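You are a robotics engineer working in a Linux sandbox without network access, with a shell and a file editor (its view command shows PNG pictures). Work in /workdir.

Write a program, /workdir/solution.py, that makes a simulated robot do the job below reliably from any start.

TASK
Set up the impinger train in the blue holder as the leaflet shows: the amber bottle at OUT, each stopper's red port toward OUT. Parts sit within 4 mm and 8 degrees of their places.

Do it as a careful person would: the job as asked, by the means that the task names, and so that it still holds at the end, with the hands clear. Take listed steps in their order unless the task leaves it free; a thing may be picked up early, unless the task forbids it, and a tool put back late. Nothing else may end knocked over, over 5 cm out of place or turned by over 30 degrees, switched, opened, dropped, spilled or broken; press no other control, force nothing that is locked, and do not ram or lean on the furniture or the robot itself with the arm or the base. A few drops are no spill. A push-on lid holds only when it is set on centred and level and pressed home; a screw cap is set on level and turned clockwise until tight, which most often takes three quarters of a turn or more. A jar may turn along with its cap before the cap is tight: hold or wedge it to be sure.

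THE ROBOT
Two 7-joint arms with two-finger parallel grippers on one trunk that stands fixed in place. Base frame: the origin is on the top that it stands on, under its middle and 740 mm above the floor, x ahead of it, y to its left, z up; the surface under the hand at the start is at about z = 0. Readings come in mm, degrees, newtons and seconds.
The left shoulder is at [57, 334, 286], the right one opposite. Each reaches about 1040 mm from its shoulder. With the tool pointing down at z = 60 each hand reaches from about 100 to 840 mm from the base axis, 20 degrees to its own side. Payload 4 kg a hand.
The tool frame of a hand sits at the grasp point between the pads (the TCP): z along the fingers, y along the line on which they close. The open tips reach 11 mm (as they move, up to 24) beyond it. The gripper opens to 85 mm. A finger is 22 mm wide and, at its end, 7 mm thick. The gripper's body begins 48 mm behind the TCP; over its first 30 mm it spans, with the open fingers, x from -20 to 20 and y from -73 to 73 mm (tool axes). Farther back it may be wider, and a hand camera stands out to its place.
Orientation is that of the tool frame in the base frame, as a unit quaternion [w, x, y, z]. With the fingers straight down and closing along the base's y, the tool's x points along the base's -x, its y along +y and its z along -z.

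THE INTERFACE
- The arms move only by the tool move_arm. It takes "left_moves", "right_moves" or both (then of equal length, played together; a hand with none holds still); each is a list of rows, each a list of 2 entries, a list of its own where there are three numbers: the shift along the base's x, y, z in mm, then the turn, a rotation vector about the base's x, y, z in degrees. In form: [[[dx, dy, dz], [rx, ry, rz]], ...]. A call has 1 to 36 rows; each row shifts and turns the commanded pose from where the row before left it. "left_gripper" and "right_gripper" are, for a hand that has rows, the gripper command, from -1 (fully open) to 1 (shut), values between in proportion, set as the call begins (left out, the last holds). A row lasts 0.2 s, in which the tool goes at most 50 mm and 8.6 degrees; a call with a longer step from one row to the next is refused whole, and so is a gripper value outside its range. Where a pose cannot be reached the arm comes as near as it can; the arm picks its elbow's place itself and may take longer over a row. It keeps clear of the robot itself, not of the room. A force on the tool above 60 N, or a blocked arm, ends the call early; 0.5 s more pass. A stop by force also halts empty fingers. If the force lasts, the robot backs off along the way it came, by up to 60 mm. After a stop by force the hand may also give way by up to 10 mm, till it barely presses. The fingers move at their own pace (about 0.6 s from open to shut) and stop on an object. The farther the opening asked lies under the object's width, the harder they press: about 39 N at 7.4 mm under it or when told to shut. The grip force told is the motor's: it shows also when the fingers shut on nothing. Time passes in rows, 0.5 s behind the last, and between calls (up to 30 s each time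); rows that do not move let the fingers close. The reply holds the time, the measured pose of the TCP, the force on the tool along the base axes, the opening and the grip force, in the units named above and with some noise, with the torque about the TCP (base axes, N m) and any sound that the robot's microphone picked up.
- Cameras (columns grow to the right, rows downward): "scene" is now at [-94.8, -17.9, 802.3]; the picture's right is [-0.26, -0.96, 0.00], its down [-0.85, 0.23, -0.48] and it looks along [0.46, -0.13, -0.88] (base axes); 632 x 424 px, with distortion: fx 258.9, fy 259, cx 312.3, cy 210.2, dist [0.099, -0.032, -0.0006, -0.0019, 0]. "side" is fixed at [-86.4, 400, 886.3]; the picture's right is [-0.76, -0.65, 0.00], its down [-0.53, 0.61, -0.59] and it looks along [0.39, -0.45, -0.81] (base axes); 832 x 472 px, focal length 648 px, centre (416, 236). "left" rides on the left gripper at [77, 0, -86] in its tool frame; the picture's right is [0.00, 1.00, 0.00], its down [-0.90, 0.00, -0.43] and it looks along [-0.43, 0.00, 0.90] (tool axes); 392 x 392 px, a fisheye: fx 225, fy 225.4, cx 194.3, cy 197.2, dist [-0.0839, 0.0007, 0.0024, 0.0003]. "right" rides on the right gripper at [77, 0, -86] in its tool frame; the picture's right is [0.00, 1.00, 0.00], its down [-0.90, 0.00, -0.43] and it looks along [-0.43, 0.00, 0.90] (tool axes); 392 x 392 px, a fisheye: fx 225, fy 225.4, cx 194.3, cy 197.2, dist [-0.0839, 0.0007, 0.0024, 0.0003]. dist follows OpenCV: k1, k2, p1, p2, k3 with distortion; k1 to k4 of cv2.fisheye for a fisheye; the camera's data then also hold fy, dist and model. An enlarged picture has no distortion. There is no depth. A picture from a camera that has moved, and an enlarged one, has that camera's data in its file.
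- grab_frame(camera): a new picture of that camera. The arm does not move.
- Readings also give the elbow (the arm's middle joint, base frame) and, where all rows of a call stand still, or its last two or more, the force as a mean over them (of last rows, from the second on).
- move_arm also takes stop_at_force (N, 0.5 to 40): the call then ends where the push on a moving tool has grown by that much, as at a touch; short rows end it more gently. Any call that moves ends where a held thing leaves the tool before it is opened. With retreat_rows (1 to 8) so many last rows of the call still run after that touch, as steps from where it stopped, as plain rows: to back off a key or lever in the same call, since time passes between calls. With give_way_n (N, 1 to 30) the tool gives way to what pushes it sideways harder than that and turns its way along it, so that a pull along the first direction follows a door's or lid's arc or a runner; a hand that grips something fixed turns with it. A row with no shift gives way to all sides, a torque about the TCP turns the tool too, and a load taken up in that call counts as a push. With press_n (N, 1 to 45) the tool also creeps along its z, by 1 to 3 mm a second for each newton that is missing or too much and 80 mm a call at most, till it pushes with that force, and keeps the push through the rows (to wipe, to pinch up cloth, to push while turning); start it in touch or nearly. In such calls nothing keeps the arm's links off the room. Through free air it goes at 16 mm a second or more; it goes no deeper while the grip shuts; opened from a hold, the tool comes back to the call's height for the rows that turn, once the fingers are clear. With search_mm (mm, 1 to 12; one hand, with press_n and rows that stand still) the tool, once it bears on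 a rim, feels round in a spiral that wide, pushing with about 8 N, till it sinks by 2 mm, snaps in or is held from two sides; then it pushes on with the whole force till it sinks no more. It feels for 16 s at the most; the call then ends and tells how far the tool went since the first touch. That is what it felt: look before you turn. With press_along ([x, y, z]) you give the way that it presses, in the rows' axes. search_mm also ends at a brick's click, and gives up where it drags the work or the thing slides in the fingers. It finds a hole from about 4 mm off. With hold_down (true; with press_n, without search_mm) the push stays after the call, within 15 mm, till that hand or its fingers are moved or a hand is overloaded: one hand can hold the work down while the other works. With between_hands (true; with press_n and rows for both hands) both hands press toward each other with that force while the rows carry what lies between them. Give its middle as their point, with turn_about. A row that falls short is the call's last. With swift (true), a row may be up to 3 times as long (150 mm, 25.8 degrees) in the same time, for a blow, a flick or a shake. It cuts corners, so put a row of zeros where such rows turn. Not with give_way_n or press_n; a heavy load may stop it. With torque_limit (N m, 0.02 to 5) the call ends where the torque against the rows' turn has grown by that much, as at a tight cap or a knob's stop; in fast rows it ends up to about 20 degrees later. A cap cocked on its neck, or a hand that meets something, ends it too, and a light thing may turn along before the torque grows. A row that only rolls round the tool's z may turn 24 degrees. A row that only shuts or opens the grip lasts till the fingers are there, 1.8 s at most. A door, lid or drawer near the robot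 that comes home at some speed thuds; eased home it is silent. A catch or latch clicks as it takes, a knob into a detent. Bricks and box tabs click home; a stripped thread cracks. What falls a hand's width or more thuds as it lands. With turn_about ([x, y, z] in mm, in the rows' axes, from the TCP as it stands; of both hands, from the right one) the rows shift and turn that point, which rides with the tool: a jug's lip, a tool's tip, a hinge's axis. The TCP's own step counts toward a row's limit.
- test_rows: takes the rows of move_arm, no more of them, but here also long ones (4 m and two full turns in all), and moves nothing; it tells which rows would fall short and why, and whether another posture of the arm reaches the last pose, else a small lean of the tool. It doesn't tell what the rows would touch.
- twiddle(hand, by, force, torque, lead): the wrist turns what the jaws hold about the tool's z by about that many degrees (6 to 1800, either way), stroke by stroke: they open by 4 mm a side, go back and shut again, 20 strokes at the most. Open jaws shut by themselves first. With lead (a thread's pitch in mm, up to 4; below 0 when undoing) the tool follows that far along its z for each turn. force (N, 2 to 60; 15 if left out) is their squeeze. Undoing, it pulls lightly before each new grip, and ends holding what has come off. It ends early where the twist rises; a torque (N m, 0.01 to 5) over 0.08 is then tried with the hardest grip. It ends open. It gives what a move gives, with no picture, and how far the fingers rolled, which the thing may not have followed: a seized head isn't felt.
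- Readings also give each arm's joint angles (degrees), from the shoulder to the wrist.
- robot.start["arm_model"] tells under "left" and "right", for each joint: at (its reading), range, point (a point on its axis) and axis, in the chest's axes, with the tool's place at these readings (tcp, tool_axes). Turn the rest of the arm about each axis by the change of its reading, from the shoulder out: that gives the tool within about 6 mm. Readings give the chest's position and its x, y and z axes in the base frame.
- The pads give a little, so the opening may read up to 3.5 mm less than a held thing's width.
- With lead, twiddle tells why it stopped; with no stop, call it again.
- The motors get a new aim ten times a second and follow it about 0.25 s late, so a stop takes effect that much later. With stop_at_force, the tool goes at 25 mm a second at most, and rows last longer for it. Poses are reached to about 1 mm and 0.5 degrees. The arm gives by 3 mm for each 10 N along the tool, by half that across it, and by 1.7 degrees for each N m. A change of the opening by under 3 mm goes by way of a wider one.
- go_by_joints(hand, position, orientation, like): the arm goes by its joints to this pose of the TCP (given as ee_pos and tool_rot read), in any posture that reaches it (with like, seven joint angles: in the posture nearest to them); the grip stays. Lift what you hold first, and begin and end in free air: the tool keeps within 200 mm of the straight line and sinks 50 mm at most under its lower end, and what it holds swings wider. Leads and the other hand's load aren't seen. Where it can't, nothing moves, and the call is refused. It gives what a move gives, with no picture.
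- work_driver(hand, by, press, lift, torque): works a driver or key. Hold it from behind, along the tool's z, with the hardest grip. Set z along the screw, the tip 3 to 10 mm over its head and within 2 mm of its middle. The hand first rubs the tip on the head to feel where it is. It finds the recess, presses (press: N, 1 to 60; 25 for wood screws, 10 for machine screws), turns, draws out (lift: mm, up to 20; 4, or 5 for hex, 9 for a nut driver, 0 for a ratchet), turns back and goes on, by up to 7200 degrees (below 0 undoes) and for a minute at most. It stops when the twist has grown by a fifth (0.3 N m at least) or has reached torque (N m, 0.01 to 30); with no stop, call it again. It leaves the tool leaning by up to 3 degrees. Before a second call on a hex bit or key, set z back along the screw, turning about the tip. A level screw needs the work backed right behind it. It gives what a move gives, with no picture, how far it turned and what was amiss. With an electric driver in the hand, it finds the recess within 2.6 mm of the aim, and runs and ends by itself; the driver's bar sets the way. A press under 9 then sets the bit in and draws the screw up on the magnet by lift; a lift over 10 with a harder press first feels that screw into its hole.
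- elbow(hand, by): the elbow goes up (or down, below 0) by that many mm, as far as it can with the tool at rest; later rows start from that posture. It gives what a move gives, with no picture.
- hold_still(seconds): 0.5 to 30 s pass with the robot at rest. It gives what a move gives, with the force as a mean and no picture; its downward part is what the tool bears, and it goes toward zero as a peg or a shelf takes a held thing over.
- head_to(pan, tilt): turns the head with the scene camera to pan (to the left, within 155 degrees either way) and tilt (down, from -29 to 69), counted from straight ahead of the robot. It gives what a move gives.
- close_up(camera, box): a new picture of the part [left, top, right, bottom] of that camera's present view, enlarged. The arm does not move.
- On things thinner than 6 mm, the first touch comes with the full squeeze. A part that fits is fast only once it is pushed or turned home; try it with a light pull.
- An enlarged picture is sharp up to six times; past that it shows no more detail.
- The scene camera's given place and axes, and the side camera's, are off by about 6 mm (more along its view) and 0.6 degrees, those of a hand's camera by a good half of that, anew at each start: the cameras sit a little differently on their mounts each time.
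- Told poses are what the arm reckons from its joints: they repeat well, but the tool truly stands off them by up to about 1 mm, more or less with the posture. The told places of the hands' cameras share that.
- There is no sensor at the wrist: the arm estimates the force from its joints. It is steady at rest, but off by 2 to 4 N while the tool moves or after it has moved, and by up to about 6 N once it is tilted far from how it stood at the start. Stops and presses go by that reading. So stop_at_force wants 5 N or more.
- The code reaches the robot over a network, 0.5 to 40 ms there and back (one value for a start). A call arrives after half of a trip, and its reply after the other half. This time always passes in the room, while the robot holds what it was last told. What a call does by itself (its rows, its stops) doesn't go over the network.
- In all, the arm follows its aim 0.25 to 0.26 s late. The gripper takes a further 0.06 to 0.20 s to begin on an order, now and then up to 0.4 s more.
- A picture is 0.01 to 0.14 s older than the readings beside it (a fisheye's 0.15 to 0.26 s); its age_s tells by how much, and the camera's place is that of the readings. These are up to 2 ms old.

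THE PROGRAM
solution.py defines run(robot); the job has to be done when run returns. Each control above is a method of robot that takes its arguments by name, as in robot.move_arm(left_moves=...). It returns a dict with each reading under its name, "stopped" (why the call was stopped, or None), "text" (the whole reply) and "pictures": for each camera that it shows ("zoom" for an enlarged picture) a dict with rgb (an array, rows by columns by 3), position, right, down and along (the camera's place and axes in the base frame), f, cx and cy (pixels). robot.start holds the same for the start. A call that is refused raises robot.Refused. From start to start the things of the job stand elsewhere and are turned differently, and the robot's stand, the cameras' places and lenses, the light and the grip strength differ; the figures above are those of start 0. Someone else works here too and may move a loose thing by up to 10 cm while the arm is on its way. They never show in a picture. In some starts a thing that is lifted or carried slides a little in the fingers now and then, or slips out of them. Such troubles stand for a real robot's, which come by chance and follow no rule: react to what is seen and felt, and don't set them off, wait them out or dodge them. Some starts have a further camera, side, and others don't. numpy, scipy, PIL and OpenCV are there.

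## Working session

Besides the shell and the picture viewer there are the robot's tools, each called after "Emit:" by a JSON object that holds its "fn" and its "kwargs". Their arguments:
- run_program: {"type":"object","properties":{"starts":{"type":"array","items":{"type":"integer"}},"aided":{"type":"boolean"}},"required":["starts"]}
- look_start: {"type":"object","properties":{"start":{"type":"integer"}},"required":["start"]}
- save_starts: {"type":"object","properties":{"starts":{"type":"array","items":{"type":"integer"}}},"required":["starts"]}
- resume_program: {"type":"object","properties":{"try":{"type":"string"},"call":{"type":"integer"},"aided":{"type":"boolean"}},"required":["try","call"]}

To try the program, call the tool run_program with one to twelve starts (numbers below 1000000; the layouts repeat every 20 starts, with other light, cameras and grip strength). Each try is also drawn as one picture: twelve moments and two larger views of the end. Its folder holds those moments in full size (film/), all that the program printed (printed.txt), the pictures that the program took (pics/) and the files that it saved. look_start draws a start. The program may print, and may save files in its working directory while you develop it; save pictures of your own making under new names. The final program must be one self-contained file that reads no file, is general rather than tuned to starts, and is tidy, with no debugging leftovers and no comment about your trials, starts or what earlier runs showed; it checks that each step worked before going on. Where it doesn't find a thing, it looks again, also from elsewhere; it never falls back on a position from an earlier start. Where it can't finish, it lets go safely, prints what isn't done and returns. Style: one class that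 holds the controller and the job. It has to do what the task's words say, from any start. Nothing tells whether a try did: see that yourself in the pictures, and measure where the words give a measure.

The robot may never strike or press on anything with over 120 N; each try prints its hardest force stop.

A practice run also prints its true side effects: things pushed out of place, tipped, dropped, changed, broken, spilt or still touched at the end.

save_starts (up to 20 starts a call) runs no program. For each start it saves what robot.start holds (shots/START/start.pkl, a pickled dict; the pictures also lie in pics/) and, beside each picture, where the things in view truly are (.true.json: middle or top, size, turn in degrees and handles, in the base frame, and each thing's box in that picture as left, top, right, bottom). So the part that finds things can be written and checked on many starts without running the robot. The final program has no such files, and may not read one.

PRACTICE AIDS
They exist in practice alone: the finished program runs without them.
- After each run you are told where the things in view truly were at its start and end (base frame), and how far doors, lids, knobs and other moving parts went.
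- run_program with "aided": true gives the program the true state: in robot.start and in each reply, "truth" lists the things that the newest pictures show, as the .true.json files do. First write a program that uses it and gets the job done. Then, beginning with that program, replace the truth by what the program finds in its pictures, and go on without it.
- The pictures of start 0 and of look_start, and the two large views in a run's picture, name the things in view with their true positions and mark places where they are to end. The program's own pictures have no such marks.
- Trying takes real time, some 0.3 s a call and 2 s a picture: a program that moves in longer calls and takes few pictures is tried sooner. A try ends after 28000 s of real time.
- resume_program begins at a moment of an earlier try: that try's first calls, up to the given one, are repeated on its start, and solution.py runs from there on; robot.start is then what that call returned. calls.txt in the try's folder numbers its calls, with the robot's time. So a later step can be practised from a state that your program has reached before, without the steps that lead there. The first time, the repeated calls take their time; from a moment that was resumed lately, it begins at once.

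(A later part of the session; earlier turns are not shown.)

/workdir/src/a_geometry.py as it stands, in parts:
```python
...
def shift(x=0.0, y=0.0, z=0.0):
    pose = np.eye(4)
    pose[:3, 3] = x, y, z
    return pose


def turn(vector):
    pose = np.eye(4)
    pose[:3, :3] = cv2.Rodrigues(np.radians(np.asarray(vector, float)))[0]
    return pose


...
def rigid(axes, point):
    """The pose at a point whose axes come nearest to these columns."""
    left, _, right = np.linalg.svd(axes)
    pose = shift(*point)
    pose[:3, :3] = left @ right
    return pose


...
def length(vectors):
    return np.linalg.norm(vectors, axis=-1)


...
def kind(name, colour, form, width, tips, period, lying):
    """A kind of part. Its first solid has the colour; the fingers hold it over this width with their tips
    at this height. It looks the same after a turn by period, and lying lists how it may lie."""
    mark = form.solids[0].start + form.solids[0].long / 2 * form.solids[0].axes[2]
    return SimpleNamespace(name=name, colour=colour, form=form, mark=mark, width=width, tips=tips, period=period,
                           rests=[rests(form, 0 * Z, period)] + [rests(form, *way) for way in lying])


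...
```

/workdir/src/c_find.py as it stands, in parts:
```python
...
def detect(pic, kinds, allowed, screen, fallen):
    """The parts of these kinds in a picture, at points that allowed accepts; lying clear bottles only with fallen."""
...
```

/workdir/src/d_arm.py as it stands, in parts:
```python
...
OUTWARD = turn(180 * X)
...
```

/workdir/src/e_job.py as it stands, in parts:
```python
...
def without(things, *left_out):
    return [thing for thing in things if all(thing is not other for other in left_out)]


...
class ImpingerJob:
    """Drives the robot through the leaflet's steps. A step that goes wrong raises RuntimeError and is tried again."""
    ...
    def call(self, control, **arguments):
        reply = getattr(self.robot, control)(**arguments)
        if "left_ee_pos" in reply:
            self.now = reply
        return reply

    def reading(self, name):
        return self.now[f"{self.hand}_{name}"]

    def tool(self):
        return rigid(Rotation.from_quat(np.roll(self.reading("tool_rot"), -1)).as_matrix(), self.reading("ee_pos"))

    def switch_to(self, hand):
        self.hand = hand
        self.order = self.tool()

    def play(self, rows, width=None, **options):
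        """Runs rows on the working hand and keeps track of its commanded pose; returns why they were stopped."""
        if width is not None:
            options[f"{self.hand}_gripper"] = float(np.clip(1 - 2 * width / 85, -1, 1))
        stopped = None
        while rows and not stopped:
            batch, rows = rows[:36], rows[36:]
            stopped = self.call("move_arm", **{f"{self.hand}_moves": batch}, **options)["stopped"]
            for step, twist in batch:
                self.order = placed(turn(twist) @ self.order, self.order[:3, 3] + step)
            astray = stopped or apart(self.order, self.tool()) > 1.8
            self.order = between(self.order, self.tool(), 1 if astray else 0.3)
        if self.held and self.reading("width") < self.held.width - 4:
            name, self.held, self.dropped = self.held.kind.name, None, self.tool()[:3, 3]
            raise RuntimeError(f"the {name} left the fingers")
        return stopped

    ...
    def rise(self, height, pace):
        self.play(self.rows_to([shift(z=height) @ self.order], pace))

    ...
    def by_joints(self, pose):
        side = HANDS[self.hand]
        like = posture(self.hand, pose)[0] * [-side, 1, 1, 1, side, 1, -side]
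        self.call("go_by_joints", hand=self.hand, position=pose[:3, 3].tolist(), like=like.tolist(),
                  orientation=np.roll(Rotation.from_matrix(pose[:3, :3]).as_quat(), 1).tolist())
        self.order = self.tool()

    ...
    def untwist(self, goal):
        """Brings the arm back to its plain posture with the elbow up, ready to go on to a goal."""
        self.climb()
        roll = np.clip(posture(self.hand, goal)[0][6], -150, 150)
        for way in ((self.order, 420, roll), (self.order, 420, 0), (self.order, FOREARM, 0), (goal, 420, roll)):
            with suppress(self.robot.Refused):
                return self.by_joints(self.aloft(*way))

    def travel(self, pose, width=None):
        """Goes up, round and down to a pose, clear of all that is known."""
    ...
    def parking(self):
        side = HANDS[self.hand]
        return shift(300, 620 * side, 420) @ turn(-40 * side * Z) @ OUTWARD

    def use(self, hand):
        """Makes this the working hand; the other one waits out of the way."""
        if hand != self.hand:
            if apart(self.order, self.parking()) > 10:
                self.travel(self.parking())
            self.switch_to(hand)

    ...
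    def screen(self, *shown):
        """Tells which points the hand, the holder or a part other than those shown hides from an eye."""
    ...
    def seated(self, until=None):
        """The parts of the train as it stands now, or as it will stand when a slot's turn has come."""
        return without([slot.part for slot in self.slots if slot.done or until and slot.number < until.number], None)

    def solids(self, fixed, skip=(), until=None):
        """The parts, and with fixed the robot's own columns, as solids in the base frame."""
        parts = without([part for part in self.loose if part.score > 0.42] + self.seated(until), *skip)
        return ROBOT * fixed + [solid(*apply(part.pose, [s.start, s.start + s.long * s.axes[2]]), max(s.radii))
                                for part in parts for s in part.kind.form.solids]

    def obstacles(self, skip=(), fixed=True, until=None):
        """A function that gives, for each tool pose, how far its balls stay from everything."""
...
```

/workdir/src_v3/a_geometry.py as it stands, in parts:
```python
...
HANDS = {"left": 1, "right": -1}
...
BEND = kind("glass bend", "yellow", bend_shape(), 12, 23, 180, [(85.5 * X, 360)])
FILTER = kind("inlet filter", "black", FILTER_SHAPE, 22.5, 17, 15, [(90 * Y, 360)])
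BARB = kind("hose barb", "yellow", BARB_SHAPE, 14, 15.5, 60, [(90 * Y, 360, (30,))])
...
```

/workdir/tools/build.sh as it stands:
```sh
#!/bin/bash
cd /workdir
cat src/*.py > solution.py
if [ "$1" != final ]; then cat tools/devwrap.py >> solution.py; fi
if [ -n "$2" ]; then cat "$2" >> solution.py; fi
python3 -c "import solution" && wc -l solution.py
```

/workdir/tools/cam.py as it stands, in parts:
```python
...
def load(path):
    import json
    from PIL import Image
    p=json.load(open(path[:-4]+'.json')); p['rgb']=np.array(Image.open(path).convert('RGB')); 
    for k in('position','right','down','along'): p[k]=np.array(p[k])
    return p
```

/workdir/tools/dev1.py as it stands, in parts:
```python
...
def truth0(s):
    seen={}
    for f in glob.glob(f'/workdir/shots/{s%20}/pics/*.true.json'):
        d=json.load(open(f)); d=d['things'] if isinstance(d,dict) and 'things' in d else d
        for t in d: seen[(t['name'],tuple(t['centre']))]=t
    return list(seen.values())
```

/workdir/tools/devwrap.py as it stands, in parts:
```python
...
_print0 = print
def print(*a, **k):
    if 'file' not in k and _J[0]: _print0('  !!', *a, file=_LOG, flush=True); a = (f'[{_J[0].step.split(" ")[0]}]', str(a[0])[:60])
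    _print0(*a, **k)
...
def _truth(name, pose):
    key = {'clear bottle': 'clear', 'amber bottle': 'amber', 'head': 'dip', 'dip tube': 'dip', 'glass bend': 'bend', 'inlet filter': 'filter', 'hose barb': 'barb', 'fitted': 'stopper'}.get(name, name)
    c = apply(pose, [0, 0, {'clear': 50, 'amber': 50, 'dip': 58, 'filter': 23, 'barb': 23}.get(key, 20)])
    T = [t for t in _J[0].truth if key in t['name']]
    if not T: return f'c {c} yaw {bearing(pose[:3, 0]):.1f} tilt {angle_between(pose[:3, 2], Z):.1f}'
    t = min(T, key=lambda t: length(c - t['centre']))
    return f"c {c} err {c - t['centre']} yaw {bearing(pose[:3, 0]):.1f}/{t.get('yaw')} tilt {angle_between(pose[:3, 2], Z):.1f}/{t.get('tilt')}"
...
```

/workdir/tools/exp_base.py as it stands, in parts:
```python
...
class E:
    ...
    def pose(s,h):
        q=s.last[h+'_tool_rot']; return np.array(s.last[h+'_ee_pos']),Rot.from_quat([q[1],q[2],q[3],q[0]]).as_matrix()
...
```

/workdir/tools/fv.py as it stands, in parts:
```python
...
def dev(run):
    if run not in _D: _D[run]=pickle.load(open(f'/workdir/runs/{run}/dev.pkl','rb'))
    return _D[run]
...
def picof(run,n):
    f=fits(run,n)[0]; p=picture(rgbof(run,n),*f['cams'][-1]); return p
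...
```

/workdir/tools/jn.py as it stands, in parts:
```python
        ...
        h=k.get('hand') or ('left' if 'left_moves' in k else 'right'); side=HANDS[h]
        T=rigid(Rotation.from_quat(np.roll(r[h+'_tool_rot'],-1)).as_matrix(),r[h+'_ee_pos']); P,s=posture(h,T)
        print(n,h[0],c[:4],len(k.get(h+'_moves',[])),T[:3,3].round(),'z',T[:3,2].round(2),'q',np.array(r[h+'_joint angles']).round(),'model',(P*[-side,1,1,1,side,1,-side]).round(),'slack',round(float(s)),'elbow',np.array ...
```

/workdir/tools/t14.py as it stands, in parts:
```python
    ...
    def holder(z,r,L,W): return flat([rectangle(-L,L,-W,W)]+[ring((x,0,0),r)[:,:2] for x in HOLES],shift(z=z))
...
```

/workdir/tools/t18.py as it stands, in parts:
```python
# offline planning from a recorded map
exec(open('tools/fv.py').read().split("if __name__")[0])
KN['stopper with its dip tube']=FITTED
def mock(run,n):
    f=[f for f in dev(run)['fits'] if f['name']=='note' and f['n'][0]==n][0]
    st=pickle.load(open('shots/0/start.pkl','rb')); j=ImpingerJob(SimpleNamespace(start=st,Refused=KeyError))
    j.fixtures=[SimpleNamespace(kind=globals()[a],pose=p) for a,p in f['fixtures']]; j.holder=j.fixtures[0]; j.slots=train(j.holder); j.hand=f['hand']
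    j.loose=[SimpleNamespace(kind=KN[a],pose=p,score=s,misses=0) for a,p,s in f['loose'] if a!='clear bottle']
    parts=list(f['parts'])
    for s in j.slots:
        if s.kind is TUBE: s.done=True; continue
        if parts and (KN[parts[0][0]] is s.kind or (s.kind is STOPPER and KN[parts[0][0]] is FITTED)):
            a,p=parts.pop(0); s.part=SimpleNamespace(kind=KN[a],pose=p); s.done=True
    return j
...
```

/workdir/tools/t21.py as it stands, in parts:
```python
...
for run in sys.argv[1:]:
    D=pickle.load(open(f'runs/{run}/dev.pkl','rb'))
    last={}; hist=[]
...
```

```bash
cd /workdir && cat > tools/t26.py <<'E'
# replay detection of filter and barb on recorded note pictures
exec(open('tools/t18.py').read().split("if __name__")[0].replace("def mock","def mock0",0))
tt=0
for run in sys.argv[1:]:
    D=dev(run); s=int(run.split('start')[1]); calls={c[0]:c for c in D['calls']}; res=[]
    for f in D['fits']:
        if f['name']!='note': continue
        n=f['n'][0]; pic=picof(run,n); j=mock(run,n); j.tool=lambda f=f:f['tool']; j.reading=lambda name,f=f:f['width']
        gaps, fingers = j.obstacles(j.loose), j.screen()
        def in_sight(point, eye):
            ray = point + np.arange(2, min(eye[2] - point[2], 260), 6)[:, None] * (eye - point) / (eye - point)[2]
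            return (length((point - j.holder.pose[:3, 3])[:2]) < 700 and not fingers(point[None], eye)[0] and gaps(np.eye(4)[None], np.pad(ray, ((0, 0), (0, 1))))[0] > 0)
        t0=time.time(); F=detect(pic,[FILTER,BARB,BEND],in_sight,fingers,False); tt+=time.time()-t0
        sh=lambda L:' '.join(f"{a.split()[1][:4]}{'' if p[2,2]>.9 else '_L'}({p[0,3]:.0f},{p[1,3]:.0f}):{s*100:.0f}" for a,p,s in L if a in('inlet filter','hose barb'))
        new=sh([(p.kind.name,p.pose,p.score) for p in F]); old=sh(f['finds'])
        if new or old: res.append(f"{n}: {old} => {new}")
    print(run,[t['centre'][:2] for t in truth0(s) if 'filter' in t['name']],round(tt)); print('   '+' | '.join(res))
E
(python3 tools/t26.py 009_start{8,18,1} > tmp/o1.txt 2>&1 & python3 tools/t26.py 009_start{13,19,5} > tmp/o2.txt 2>&1; wait); cut -c1-2500 tmp/o1.txt tmp/o2.txt
```

```text
Traceback (most recent call last):
  File "/workdir/tools/t26.py", line 2, in <module>
    exec(open('tools/t18.py').read().split("if __name__")[0].replace("def mock","def mock0",0))
    ~~~~^^^^^^^^^^^^^^^^^^^^^^^^^^^^^^^^^^^^^^^^^^^^^^^^^^^^^^^^^^^^^^^^^^^^^^^^^^^^^^^^^^^^^^^
  File "<string>", line 2
    exec(open('tools/fv.py').read().split("
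                                          ^
SyntaxError: unterminated string literal (detected at line 2)
Traceback (most recent call last):
  File "/workdir/tools/t26.py", line 2, in <module>
    exec(open('tools/t18.py').read().split("if __name__")[0].replace("def mock","def mock0",0))
    ~~~~^^^^^^^^^^^^^^^^^^^^^^^^^^^^^^^^^^^^^^^^^^^^^^^^^^^^^^^^^^^^^^^^^^^^^^^^^^^^^^^^^^^^^^^
  File "<string>", line 2
    exec(open('tools/fv.py').read().split("
                                          ^
SyntaxError: unterminated string literal (detected at line 2)
```

```bash
cd /workdir && sed -i "2s/.*/exec(open('tools\/t18.py').read().rsplit('if __name__',1)[0])/" tools/t26.py && (python3 tools/t26.py 009_start{8,18,1} > tmp/o1.txt 2>&1 & python3 tools/t26.py 009_start{13,19,5} > tmp/o2.txt 2>&1; wait); cut -c1-2200 tmp/o1.txt tmp/o2.txt
```

```text
009_start8 [[183.0, -271.0]] 21
   30: filt(183,-270):63 barb(462,-260):43 => filt(183,-270):63 barb(462,-260):43 | 34: barb(462,-261):47 => barb(462,-261):47 | 36: filt(181,-271):67 barb(461,-261):53 => filt(181,-271):67 barb(461,-261):53 | 38: filt(182,-271):76 barb_L(167,-355):39 => filt(182,-271):76 barb_L(167,-353):37 | 160: filt(185,-273):84 => filt(185,-273):84 | 178: filt(182,-270):73 => filt(182,-270):73 | 306:  => filt_L(50,74):30 | 327: filt(186,-273):79 => filt(186,-273):79 | 343: filt(185,-272):80 => filt(185,-272):80 | 361:  => barb(461,-260):45 | 367: barb(462,-260):40 => barb(462,-260):40 filt_L(618,-532):31 | 372:  => barb(462,-260):41 | 374:  => filt_L(74,-538):36 | 376:  => filt_L(159,-562):53 filt_L(478,-514):36 filt_L(460,-508):32 | 380: barb(460,-260):48 => barb(460,-260):48 | 382:  => barb(461,-260):35 | 388:  => barb_L(456,-237):31 | 397:  => filt(627,-547):36 | 401: barb(460,-261):45 => barb(460,-261):45 |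 409: barb(462,-261):44 => barb(462,-261):44 filt_L(618,-532):31 | 414:  => barb(461,-260):34 | 416:  => filt_L(74,-538):30 | 418:  => filt_L(160,-561):52 filt_L(479,-514):35 filt_L(461,-508):30 | 420:  => filt_L(319,-510):46 | 422: barb(460,-259):49 => barb(460,-259):49 | 424:  => barb(462,-261):31 | 437:  => filt_L(505,-543):30 | 439:  => filt_L(660,-550):42 | 441: barb(464,-262):40 => barb(464,-262):40 | 443: barb(461,-260):45 => barb(461,-260):45 | 449: barb(462,-262):52 => barb(462,-262):52 | 453:  => barb(461,-260):43
009_start18 [[309.0, -40.0]] 44
   34: barb_L(336,-151):38 => barb_L(336,-150):34 | 40: filt(306,-38):44 => filt(306,-38):44 | 42: barb(354,-47):62 => filt(309,-38):63 barb(354,-47):62 | 46:  => barb(353,-47):42 filt(321,-39):35 | 55: filt_L(289,306):47 =>  | 61: filt(310,-40):70 barb(357,-49):57 => filt(310,-40):70 barb(357,-49):57 filt(333,183):30 | 78: filt_L(283,78):33 =>  | 130: barb(356,-50):57 => barb(356,-50):57 | 183:  => filt_L(205,-656):30 | 194: filt_L(173,-669):39 filt_L(504,-667):33 => filt_L(479,-615):44 filt_L(154,-662):36 | 196: filt_L(333,-618):52 => filt_L(288,-664):35 | 198: filt_L(639,-625):32 => filt_L(639,-625):31 | 256: filt_L(297,311):31 =>  | 291: barb(354,-47):57 => barb(354,-47):57 | 323: barb(354,-46):56 filt(316,-43):34 => barb(354,-46):56 filt(308,-37):55 | 339: barb(354,-47):60 => barb(354,-47):60 filt(308,-38):33 | 342: filt_L(296,367):31 =>  | 357:  => filt_L(601,-629):30 | 372: filt_L(363,-655):46 => filt(626,-646):33 | 378: filt_L(199,-653):32 => filt_L(200,-653):31 | 387: filt_L(97,-654):38 => filt_L(97,-654):38 | 395: filt_L(26,-667):32 =>  | 397: filt_L(170,-668):48 filt_L(499,-669):47 => filt_L(502,-668):46 filt_L(162,-666):43 | 399: filt_L(114,-620):30 => filt_L(114,-620):31 | 424:  => filt_L(450,-642):31 | 426: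 filt_L(347,-706):48 => filt(627,-647):37 | 428: filt_L(239,-655):41 => filt_L(239,-655):46 | 434:  => filt_L(123,-621):34
009_start1 [[267.0, -354.0]] 57
   30:  => barb_L(194,-674):35 | 36: filt(268,-355):52 barb(203,-378):42 => filt(268,-355):52 barb(203,-378):42 | 38:  => barb(199,-384):32 | 40:  => barb(198,-375):35 | 42: filt(268,-354):68 barb(202,-377):45 => filt(268,-354):68 barb(202,-377):45 | 44:  => barb_L(400,-228):32 | 53:  => filt_L(272,56):35 | 55:  => filt_L(282,52):32 filt_L(412,107):31 | 59:  => filt(259,-345):44 | 77: barb_L(433,-234):45 => barb_L(422,-275):42 filt(210,-21):30 | 176: barb(202,-379):45 => barb(202,-379):45
009_start13 [[271.0, -134.0]] 29
   34:  => barb_L(370,-105):33 | 36: barb(469,-181):50 filt(271,-134):45 => barb(469,-181):50 filt(271,-134):45 | 38:  => filt(264,-141):34 | 40:  => filt_L(257,-129):30 | 42: filt(271,-135):56 => filt(271,-135):56 barb(470,-182):48 | 44: barb_L(397,55):38 barb_L(363,-196):32 => barb(474,-179):35 barb_L(364,-183):35 barb_L(397,55):31 | 49: filt_L(229,267):36 =>  | 57: filt_L(347,258):30 =>  | 75: barb(469,-178):53 => barb(469,-178):53 | 112: barb_L(418,33):41 => barb_L(418,34):35 | 167:  => filt(270,-132):32 | 287: barb(471,-181):54 => barb(471,-181):54 | 303: barb(470,-181):55 => barb(470,-181):55 | 320:  => filt(270,-132):70 | 358: filt(262,-133):31 => filt(262,-133):32 | 360: filt(271,-135):57 => filt(271,-135):57 | 365:  => filt(270,-132):67 | 402: barb(469,-182):42 => barb(469,-182):42 | 404: filt(272,-134):85 => filt(272,-134):85 | 407:  => filt(270,-132):69 | 419:  => filt_L(399,255):32 | 428: filt(264,-133):36 => filt(264,-132):35 | 430: barb(470,-181):49 filt(271,-135):47 => barb(470,-181):49 filt(271,-135):47 | 433: filt(271,-131):61 barb(469,-177):53 => filt(271,-131):61 barb(469,-177):53 |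 449: barb(471,-179):55 => barb(471,-179):55
009_start19 [[414.0, -179.0]] 43
   32: filt_L(391,-182):44 => filt_L(391,-182):44 filt_L(676,-579):32 | 34: barb(468,-167):51 filt_L(391,-180):45 => barb(468,-167):51 filt_L(391,-180):45 | 36: barb(469,-168):60 filt_L(390,-180):49 => barb(469,-168):60 filt_L(390,-180):49 | 42:  => filt_L(391,-180):45 | 46:  => barb(468,-167):38 filt_L(390,-179):36 | 51: filt_L(230,364):32 =>  | 59: filt_L(327,385):35 => filt_L(327,385):35 | 115: filt_L(341,354):31 =>  | 133: barb(469,-167):56 => filt_L(391,-179):62 barb(469,-167):56 | 167: filt_L(390,-177):34 => filt_L(390,-177):34 | 204: filt_L(346,416):40 => filt_L(345,416):40 | 220: filt_L(347,363):39 => filt_L(347,363):39 | 236: filt_L(343,363):36 => filt_L(343,363):36 | 252:  => filt_L(54,564):41 | 301: barb(469,-168):61 => barb(469,-168):61 filt_L(390,-180):41 | 333: filt_L(344,418):35 => filt_L(344,418):35 | 338: filt_L(392,-180):63 barb(470,-168):46 => filt_L(392,-180):63 barb(470,-168):46 | 357: filt_L(174,-313):46 => filt_L(174,-313):46 | 376: barb(470,-167):41 => barb(470,-167):41
009_start5 [[238.0, -152.0]] 52
   30: barb(343,-659):38 barb_L(114,-598):36 => barb(343,-658):38 barb_L(117,-599):34 | 32: barb(343,-661):44 => barb(343,-661):44 filt_L(670,-780):31 | 36: filt(235,-150):59 => filt(235,-150):59 | 40: filt(235,-153):73 => filt(235,-153):73 | 42: filt(238,-154):79 => filt(238,-154):79 | 48:  => filt(238,-153):66 | 61: filt(238,-150):74 => filt(238,-150):74 | 95:  => filt(229,-149):47 | 196: filt_L(342,161):43 =>  | 214: filt_L(496,415):41 =>  | 231: filt_L(343,161):32 =>  | 299: filt(237,-151):73 => filt(237,-151):73
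```

```bash
cd /workdir && python3 - <<'E'
def sub(path, old, new, count=1):
    s=open(path).read()
    assert s.count(old)==1, (path, old, s.count(old))
    open(path,'w').write(s.replace(old,new))
sub('src/e_job.py','''        parts = without([part for part in self.loose if part.score > 0.42] + self.seated(until), *skip)
''','''        sure = [part for part in self.loose if part.score > 0.42 or part.kind.colour and part.pose[2, 2] > 0.9]
        parts = without(sure + self.seated(until), *skip)
''')
import pickle,glob
import numpy as np
out=[]
for run in sorted(glob.glob('runs/009_*')):
    D=pickle.load(open(run+'/dev.pkl','rb'))
    for n,c,k,r in D['calls']:
        for h in ('left','right'):
            if c=='move_arm' and h+'_moves' in k and abs(r[h+'_joint angles'][2])>70 and r[h+'_ee_pos'][2]>190: out.append((run[5:],n,h,r[h+'_ee_pos'],r[h+'_tool_rot'],r[h+'_joint angles']))
print(len(out))
seen={}
for o in out: seen.setdefault((o[0],o[2],tuple(np.round(np.array(o[5][:3])/40))),o)
L=list(seen.values())
for o in L: print(o[:4],np.round(o[5]))
open('tmp/exp.py','w').write('''
CASES=%r
def run(robot):
    j=ImpingerJob(robot)
    for hand in HANDS:
        j.switch_to(hand); j.rise(400-j.order[2,3],40)
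    for hand in HANDS:
        j.switch_to(hand); j.by_joints(j.parking())
    for name,n,hand,pos,rot,q in CASES:
        try:
            j.use(hand)
            pos=[pos[0],pos[1],max(pos[2],330)]
            P=rigid(Rotation.from_quat(np.roll(rot,-1)).as_matrix(),pos)
            j.travel(P)
            j.call('go_by_joints',hand=hand,position=pos,orientation=list(rot),like=list(q)); j.order=j.tool()
            q0=np.round(j.reading('joint angles')); n0=j.n
            goal=shift(315,-310*(hand=='right')+100*(hand=='left'),340)@turn(-90*Z)@OUTWARD
            j.untwist(goal); q1=np.round(j.reading('joint angles')); n1=j.n
            j.travel(goal)
            _print0(name,n,hand,q0,n1-n0,q1,np.round(j.reading('joint angles')))
        except Exception as e: _print0(name,n,'X',repr(e)[:80])
'''%L)
E
tools/build.sh dev tmp/exp.py; rm -f log.txt
```

```text
68
('009_start1', 58, 'left', [195.3, -175.5, 256.3]) [ 43.  52. -78.  71.  51.  93.  69.]
('009_start1', 199, 'right', [285.4, 59.9, 266.9]) [ 20.  39. -73.  86.  38.  82. 102.]
('009_start1', 284, 'right', [315.5, -204.6, 207.3]) [  89.    7.   71.  124.   -9.   54. -103.]
('009_start1', 319, 'right', [203.9, -696.8, 339.9]) [ 56. -26. 101.  89.  25.  86. -57.]
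('009_start10', 2, 'right', [377.0, -262.5, 400.5]) [121. -28.  72.  90.  27.  99. 133.]
('009_start13', 359, 'right', [290.2, -70.4, 312.4]) [-74. -21. -98.  98. -21.  81.  28.]
('009_start13', 361, 'right', [289.8, -69.8, 341.1]) [-72. -20. -96.  93. -20.  85.  26.]
('009_start14', 41, 'right', [315.9, -75.0, 312.2]) [-80. -24. -96.  96. -25.  82.  31.]
('009_start14', 60, 'left', [317.4, 84.8, 257.2]) [ -8.  23. -70. 104.  24.  70. 111.]
('009_start14', 261, 'left', [300.4, 620.3, 420.1]) [-100.   25.  -82.   74.   25.  101.   65.]
('009_start15', 1, 'left', [453.2, 300.2, 399.9]) [-41.  24. -72.  76.  22.  96. 154.]
('009_start15', 39, 'right', [145.1, -61.7, 312.2]) [-23. -16. -74. 107. -16.  78.  73.]
('009_start15', 41, 'right', [316.9, -25.1, 312.5]) [-81. -35. -91.  89. -35.  90.  40.]
('009_start15', 355, 'right', [302.1, -3.8, 227.1]) [  9.  36. -72.  99.  36.  72. -36.]
('009_start16', 2, 'right', [407.8, -212.6, 400.3]) [-34.  19. -74.  80.  19.  94. 142.]
('009_start16', 410, 'left', [343.2, 172.9, 239.4]) [-30.  22. -76. 111.  23.  65.  82.]
('009_start16', 412, 'left', [342.7, 173.0, 339.7]) [-40.  16. -84.  97.  15.  82.  90.]
('009_start18', 41, 'right', [316.4, -72.5, 311.5]) [-79. -26. -94.  95. -26.  83.  33.]
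('009_start18', 60, 'left', [356.3, 92.3, 257.5]) [-10.  28. -70. 100.  27.  72. 113.]
('009_start18', 280, 'right', [264.7, -97.6, 289.6]) [ 128.   18.  100.  109.  -18.   75. -113.]
('009_start18', 282, 'right', [264.1, -143.1, 250.2]) [ 131.   15.  106.  119.  -16.   66. -108.]
('009_start18', 288, 'right', [264.3, -142.0, 340.0]) [ 141.   18.  122.  106.  -15.   84. -107.]
('009_start18', 350, 'right', [34.6, -535.3, 311.7]) [ 10.  27. 141. 118. -17.  83.  39.]
('009_start19', 39, 'right', [145.7, -63.6, 311.7]) [-22. -17. -72. 108. -17.  78.  74.]
('009_start19', 41, 'right', [317.6, -26.4, 311.8]) [-81. -35. -91.  89. -35.  90.  39.]
('009_start3', 628, 'right', [237.4, -40.6, 312.1]) [-61. -31. -81.  99. -31.  87.  41.]
('009_start3', 630, 'right', [237.1, -40.9, 340.1]) [-60. -30. -80.  95. -29.  91.  39.]
('009_start5', 49, 'right', [146.1, -42.7, 312.1]) [   1.   26. -100.  104.   26.   82.   14.]
('009_start8', 381, 'right', [460.3, -239.1, 245.5]) [ 61.  30.  74.  99. -31.  74. -69.]
('009_start8', 448, 'right', [312.4, -189.2, 312.0]) [-54.  -2. -79. 106.  -2.  75.   4.]
1706 solution.py
```

Emit:
{"fn": "run_program", "kwargs": {"starts": [1], "aided": true}}

```text
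start 1: the program ran to its end; ended at 598 s after 137 calls; force stops 0; side effects: none; picture: runs/010_start1/film.png
truly, at the start (base frame, mm): clear impinger bottle middle [175.0, -175.0, 50.0], turned -65.0 degrees; impinger stopper middle [393.0, -168.0, 20.0], turned 156.0 degrees; dip tube middle [285.0, 60.0, 64.0], turned 90.0 degrees; clear impinger bottle middle [68.0, -101.0, 50.0], turned -32.0 degrees; impinger stopper middle [511.0, -73.0, 20.0], turned -113.0 degrees; dip tube middle [325.0, 60.0, 64.0], turned 90.0 degrees; clear impinger bottle middle [264.0, -99.0, 50.0], turned -91.0 degrees; impinger stopper middle [159.0, -542.0, 20.0], turned -91.0 degrees; dip tube middle [365.0, 60.0, 64.0], turned 90.0 degrees; amber impinger bottle middle [212.0, -11.0, 50.0], turned -13.0 degrees; impinger stopper middle [360.0, -771.0, 20.0], turned 2.0 degrees; dip tube middle [405.0, 60.0, 64.0], turned 90.0 degrees; glass bend middle [146.0, -650.0, 20.0], turned -12.0 degrees; glass bend middle [410.0, -248.0, 20.0], turned 77.0 degrees; glass bend middle [203.0, -697.0, 20.0], turned -101.0 degrees; inlet filter middle [267.0, -354.0, 23.0], turned 110.0 degrees
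truly, at the end (base frame, mm): clear impinger bottle middle [175.0, -175.0, 50.0], turned -65.0 degrees; impinger stopper middle [393.0, -168.0, 20.0], turned 156.0 degrees; dip tube middle [285.0, 60.0, 64.0], turned 90.0 degrees; clear impinger bottle middle [68.0, -101.0, 50.0], turned -32.0 degrees; impinger stopper middle [511.0, -73.0, 20.0], turned -113.0 degrees; dip tube middle [325.0, 60.0, 64.0], turned 90.0 degrees; clear impinger bottle middle [264.0, -99.0, 50.0], turned -91.0 degrees; impinger stopper middle [159.0, -542.0, 20.0], turned -91.0 degrees; dip tube middle [365.0, 60.0, 64.0], turned 90.0 degrees; amber impinger bottle middle [212.0, -11.0, 50.0], turned -13.0 degrees; impinger stopper middle [360.0, -771.0, 20.0], turned 2.0 degrees; dip tube middle [405.0, 60.0, 64.0], turned 90.0 degrees; glass bend middle [146.0, -650.0, 20.0], turned -12.0 degrees; glass bend middle [410.0, -248.0, 20.0], turned 77.0 degrees; glass bend middle [203.0, -697.0, 20.0], turned -101.0 degrees; inlet filter middle [267.0, -354.0, 23.0], turned 110.0 degrees
.] 1 [ 71.  15.  -2.  72.   0.  93. -94.] [  37.   -9.   27.  108.    4.   80. -101.]
009_start15 41 right [-81. -34. -91.  87. -34.  92.  38.] 1 [ 48.  15.  -2.  72.   0.  93. -95.] [ 23.  -8.  16. 108.   2.  80. -97.]
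009_start15 355 right [ 11.  24. -64.  86.  22.  84. -22.] 1 [ 52.  15.  -1.  72.   0.  93. -94.] [ 25.  -8.  18. 108.   2.  80. -98.]
009_start16 2 right [-33.  19. -73.  80.  18.  94. 142.] 1 [ 17.  15.  -2.  72.   0.  93. -95.] [  9.  -8.   4. 107.   1.  80. -95.]
009_start16 410 left [-38.  15. -82.  98.  15.  80.  90.] 1 [28. 15. -1. 72.  0. 93. 48.] [34.  5. -8. 96.  1. 80. 47.]
009_start16 412 left [-40.  15. -84.  97.  15.  81.  90.] 1 [28. 15. -2. 72.  0. 93. 48.] [34.  5. -9. 95.  1. 80. 47.]
009_start18 41 right [-79. -26. -93.  93. -26.  86.  32.] 1 [ 43.  15.  -2.  72.   0.  93. -95.] [ 20.  -8.  13. 108.   2.  80. -97.]
009_start18 60 left [ -7.  19. -63.  90.  17.  82. 123.] 1 [37. 15. -2. 72.  0. 93. 48.] [37.  5. -5. 96.  0. 79. 48.]
009_start18 280 right [ 131.   18.  106.  103.  -18.   83. -111.] 1 [ 50.  15.   2.  72.  -1.  93. -94.] [ 26.  -8.  18. 108.   3.  80. -98.]
009_start18 282 right [ 138.   19.  120.  107.  -16.   83. -105.] 1 [ 43.  15.   1.  72.   0.  93. -94.] [ 22.  -8.  15. 108.   2.  80. -97.]
009_start18 288 right [ 135.   21.  121.  106.  -18.   86. -101.] 1 [ 44.  15.   1.  72.  -0.  93. -94.] [ 22.  -8.  16. 108.   2.  80. -97.]
009_start18 350 right [ 10.  27. 142. 115. -16.  87.  38.] 1 [-94.  14.   4.  72.  -1.  93. -94.] [-44.  -9. -39. 106.  -6.  80. -84.]
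009_start19 39 right [-18. -15. -70. 105. -15.  81.  71.] 1 [ 70.  15.  -3.  72.   1.  93. -95.] [  37.   -9.   27.  108.    5.   80. -101.]
009_start19 41 right [-81. -34. -91.  87. -34.  92.  38.] 1 [ 47.  15.  -3.  72.   1.  93. -95.] [ 26.  -8.  19. 108.   3.  80. -98.]
009_start3 628 right [-60. -30. -81.  96. -29.  89.  39.] 3 [ 45.   0. -13.  89.  -0.  90.   0.] [ 13.  -8.   8. 107.   1.  80. -96.]
009_start3 630 right [-60. -30. -80.  95. -30.  91.  40.] 3 [ 45.   0. -13.  89.   0.  90.   0.] [ 13.  -8.   7. 108.   1.  80. -96.]
009_start5 49 right [  -0.   25. -101.  102.   24.   84.   16.] 1 [ 72.  15.  -1.  72.   0.  93. -94.] [  37.   -9.   27.  108.    4.   80. -101.]
009_start8 381 right [ 62.  25.  75.  88. -24.  86. -75.] 1 [ 13.  15.   0.  72.  -0.  93. -94.] [  8.  -7.   3. 107.   1.  80. -95.]
009_start8 448 right [-50.  -4. -72. 103.  -4.  78.   8.] 1 [ 29.  15.  -0.  72.  -0.  93. -94.] [ 15.  -8.   9. 107.   1.  80. -96.]
```

```bash
cd /workdir && head -13 runs/010_start1/printed.txt | cut -c1-170; grep -c REFUSED runs/010_start1/log.txt
```

```text
009_start1 58 left [ 48.  43. -65.  60.  38.  97.  79.] 1 [73. 15. -3. 72.  1. 93. 48.] [51.  5. 10. 96. -1. 80. 49.]
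009_start1 199 right [ 21.  34. -71.  77.  32.  90. 107.] 1 [ 58.  14.  -2.  73.   0.  93. -94.] [ 27.  -9.  20. 108.   3.  80. -98.]
009_start1 284 right [  83.   -7.   51.  107.    6.   78. -123.] 1 [ 26.  15.   0.  72.   0.  93. -94.] [ 14.  -8.   9. 108.   1.  80. -95.]
009_start1 319 right [ 57. -26. 101.  89.  26.  86. -57.] 1 [-66.  15.   4.  72.  -1.  93. -93.] [-30.  -8. -29. 107.  -4.  80. -88.]
009_start10 2 right [121. -29.  72.  90.  28.  99. 133.] 1 [ 14.  14.   3.  72.  -1.  93. -93.] [ 10.  -8.   5. 108.   0.  80. -95.]
009_start13 359 right [-73. -19. -98.  95. -20.  83.  26.] 1 [ 46.  15.  -3.  72.   1.  93. -95.] [ 25.  -8.  18. 108.   3.  80. -98.]
009_start13 361 right [-72. -20. -95.  93. -20.  85.  27.] 1 [ 47.  15.  -2.  72.   0.  93. -94.] [ 22.  -8.  15. 108.   2.  80. -98.]
009_start14 41 right [-80. -23. -97.  93. -23.  85.  30.] 1 [ 44.  15.  -1.  72.   0.  93. -94.] [ 22.  -8.  15. 108.   2.  80. -98.]
009_start14 60 left [ -9.  17. -68.  94.  16.  81. 119.] 1 [44. 14.  1. 72. -0. 93. 48.] [42.  5.  1. 95. -0. 80. 49.]
009_start14 261 left [-100.   24.  -79.   74.   24.  100.   66.] 1 [-51.  15.  -1.  72.   0.  93.  48.] [  6.   7. -40.  95.   5.  80.  43.]
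009_start15 1 left [-41.  23. -71.  76.  22.  96. 154.] 1 [ 3. 14. -1. 73.  0. 93. 48.] [ 25.   6. -19.  95.   2.  80.  46.]
009_start15 39 right [-18. -14. -71. 104. -14.  81.  70.] 1 [ 71.  15.  -2.  72.   0.  93. -94.] [  37.   -9.   27.  108.    4.   80. -101.]
009_start15 41 right [-81. -34. -91.  87. -34.  92.  38.] 1 [ 48.  15.  -2.  72.   0.  93. -95.] [ 23.  -8.  16. 108.   2.  80. -97.]
4
```

```bash
cd /workdir && tools/build.sh; rm -f log.txt; awk 'length>120' src/*.py; python3 -m pyflakes <(cat src/*.py) 2>/dev/null
```

```text
1685 solution.py
```

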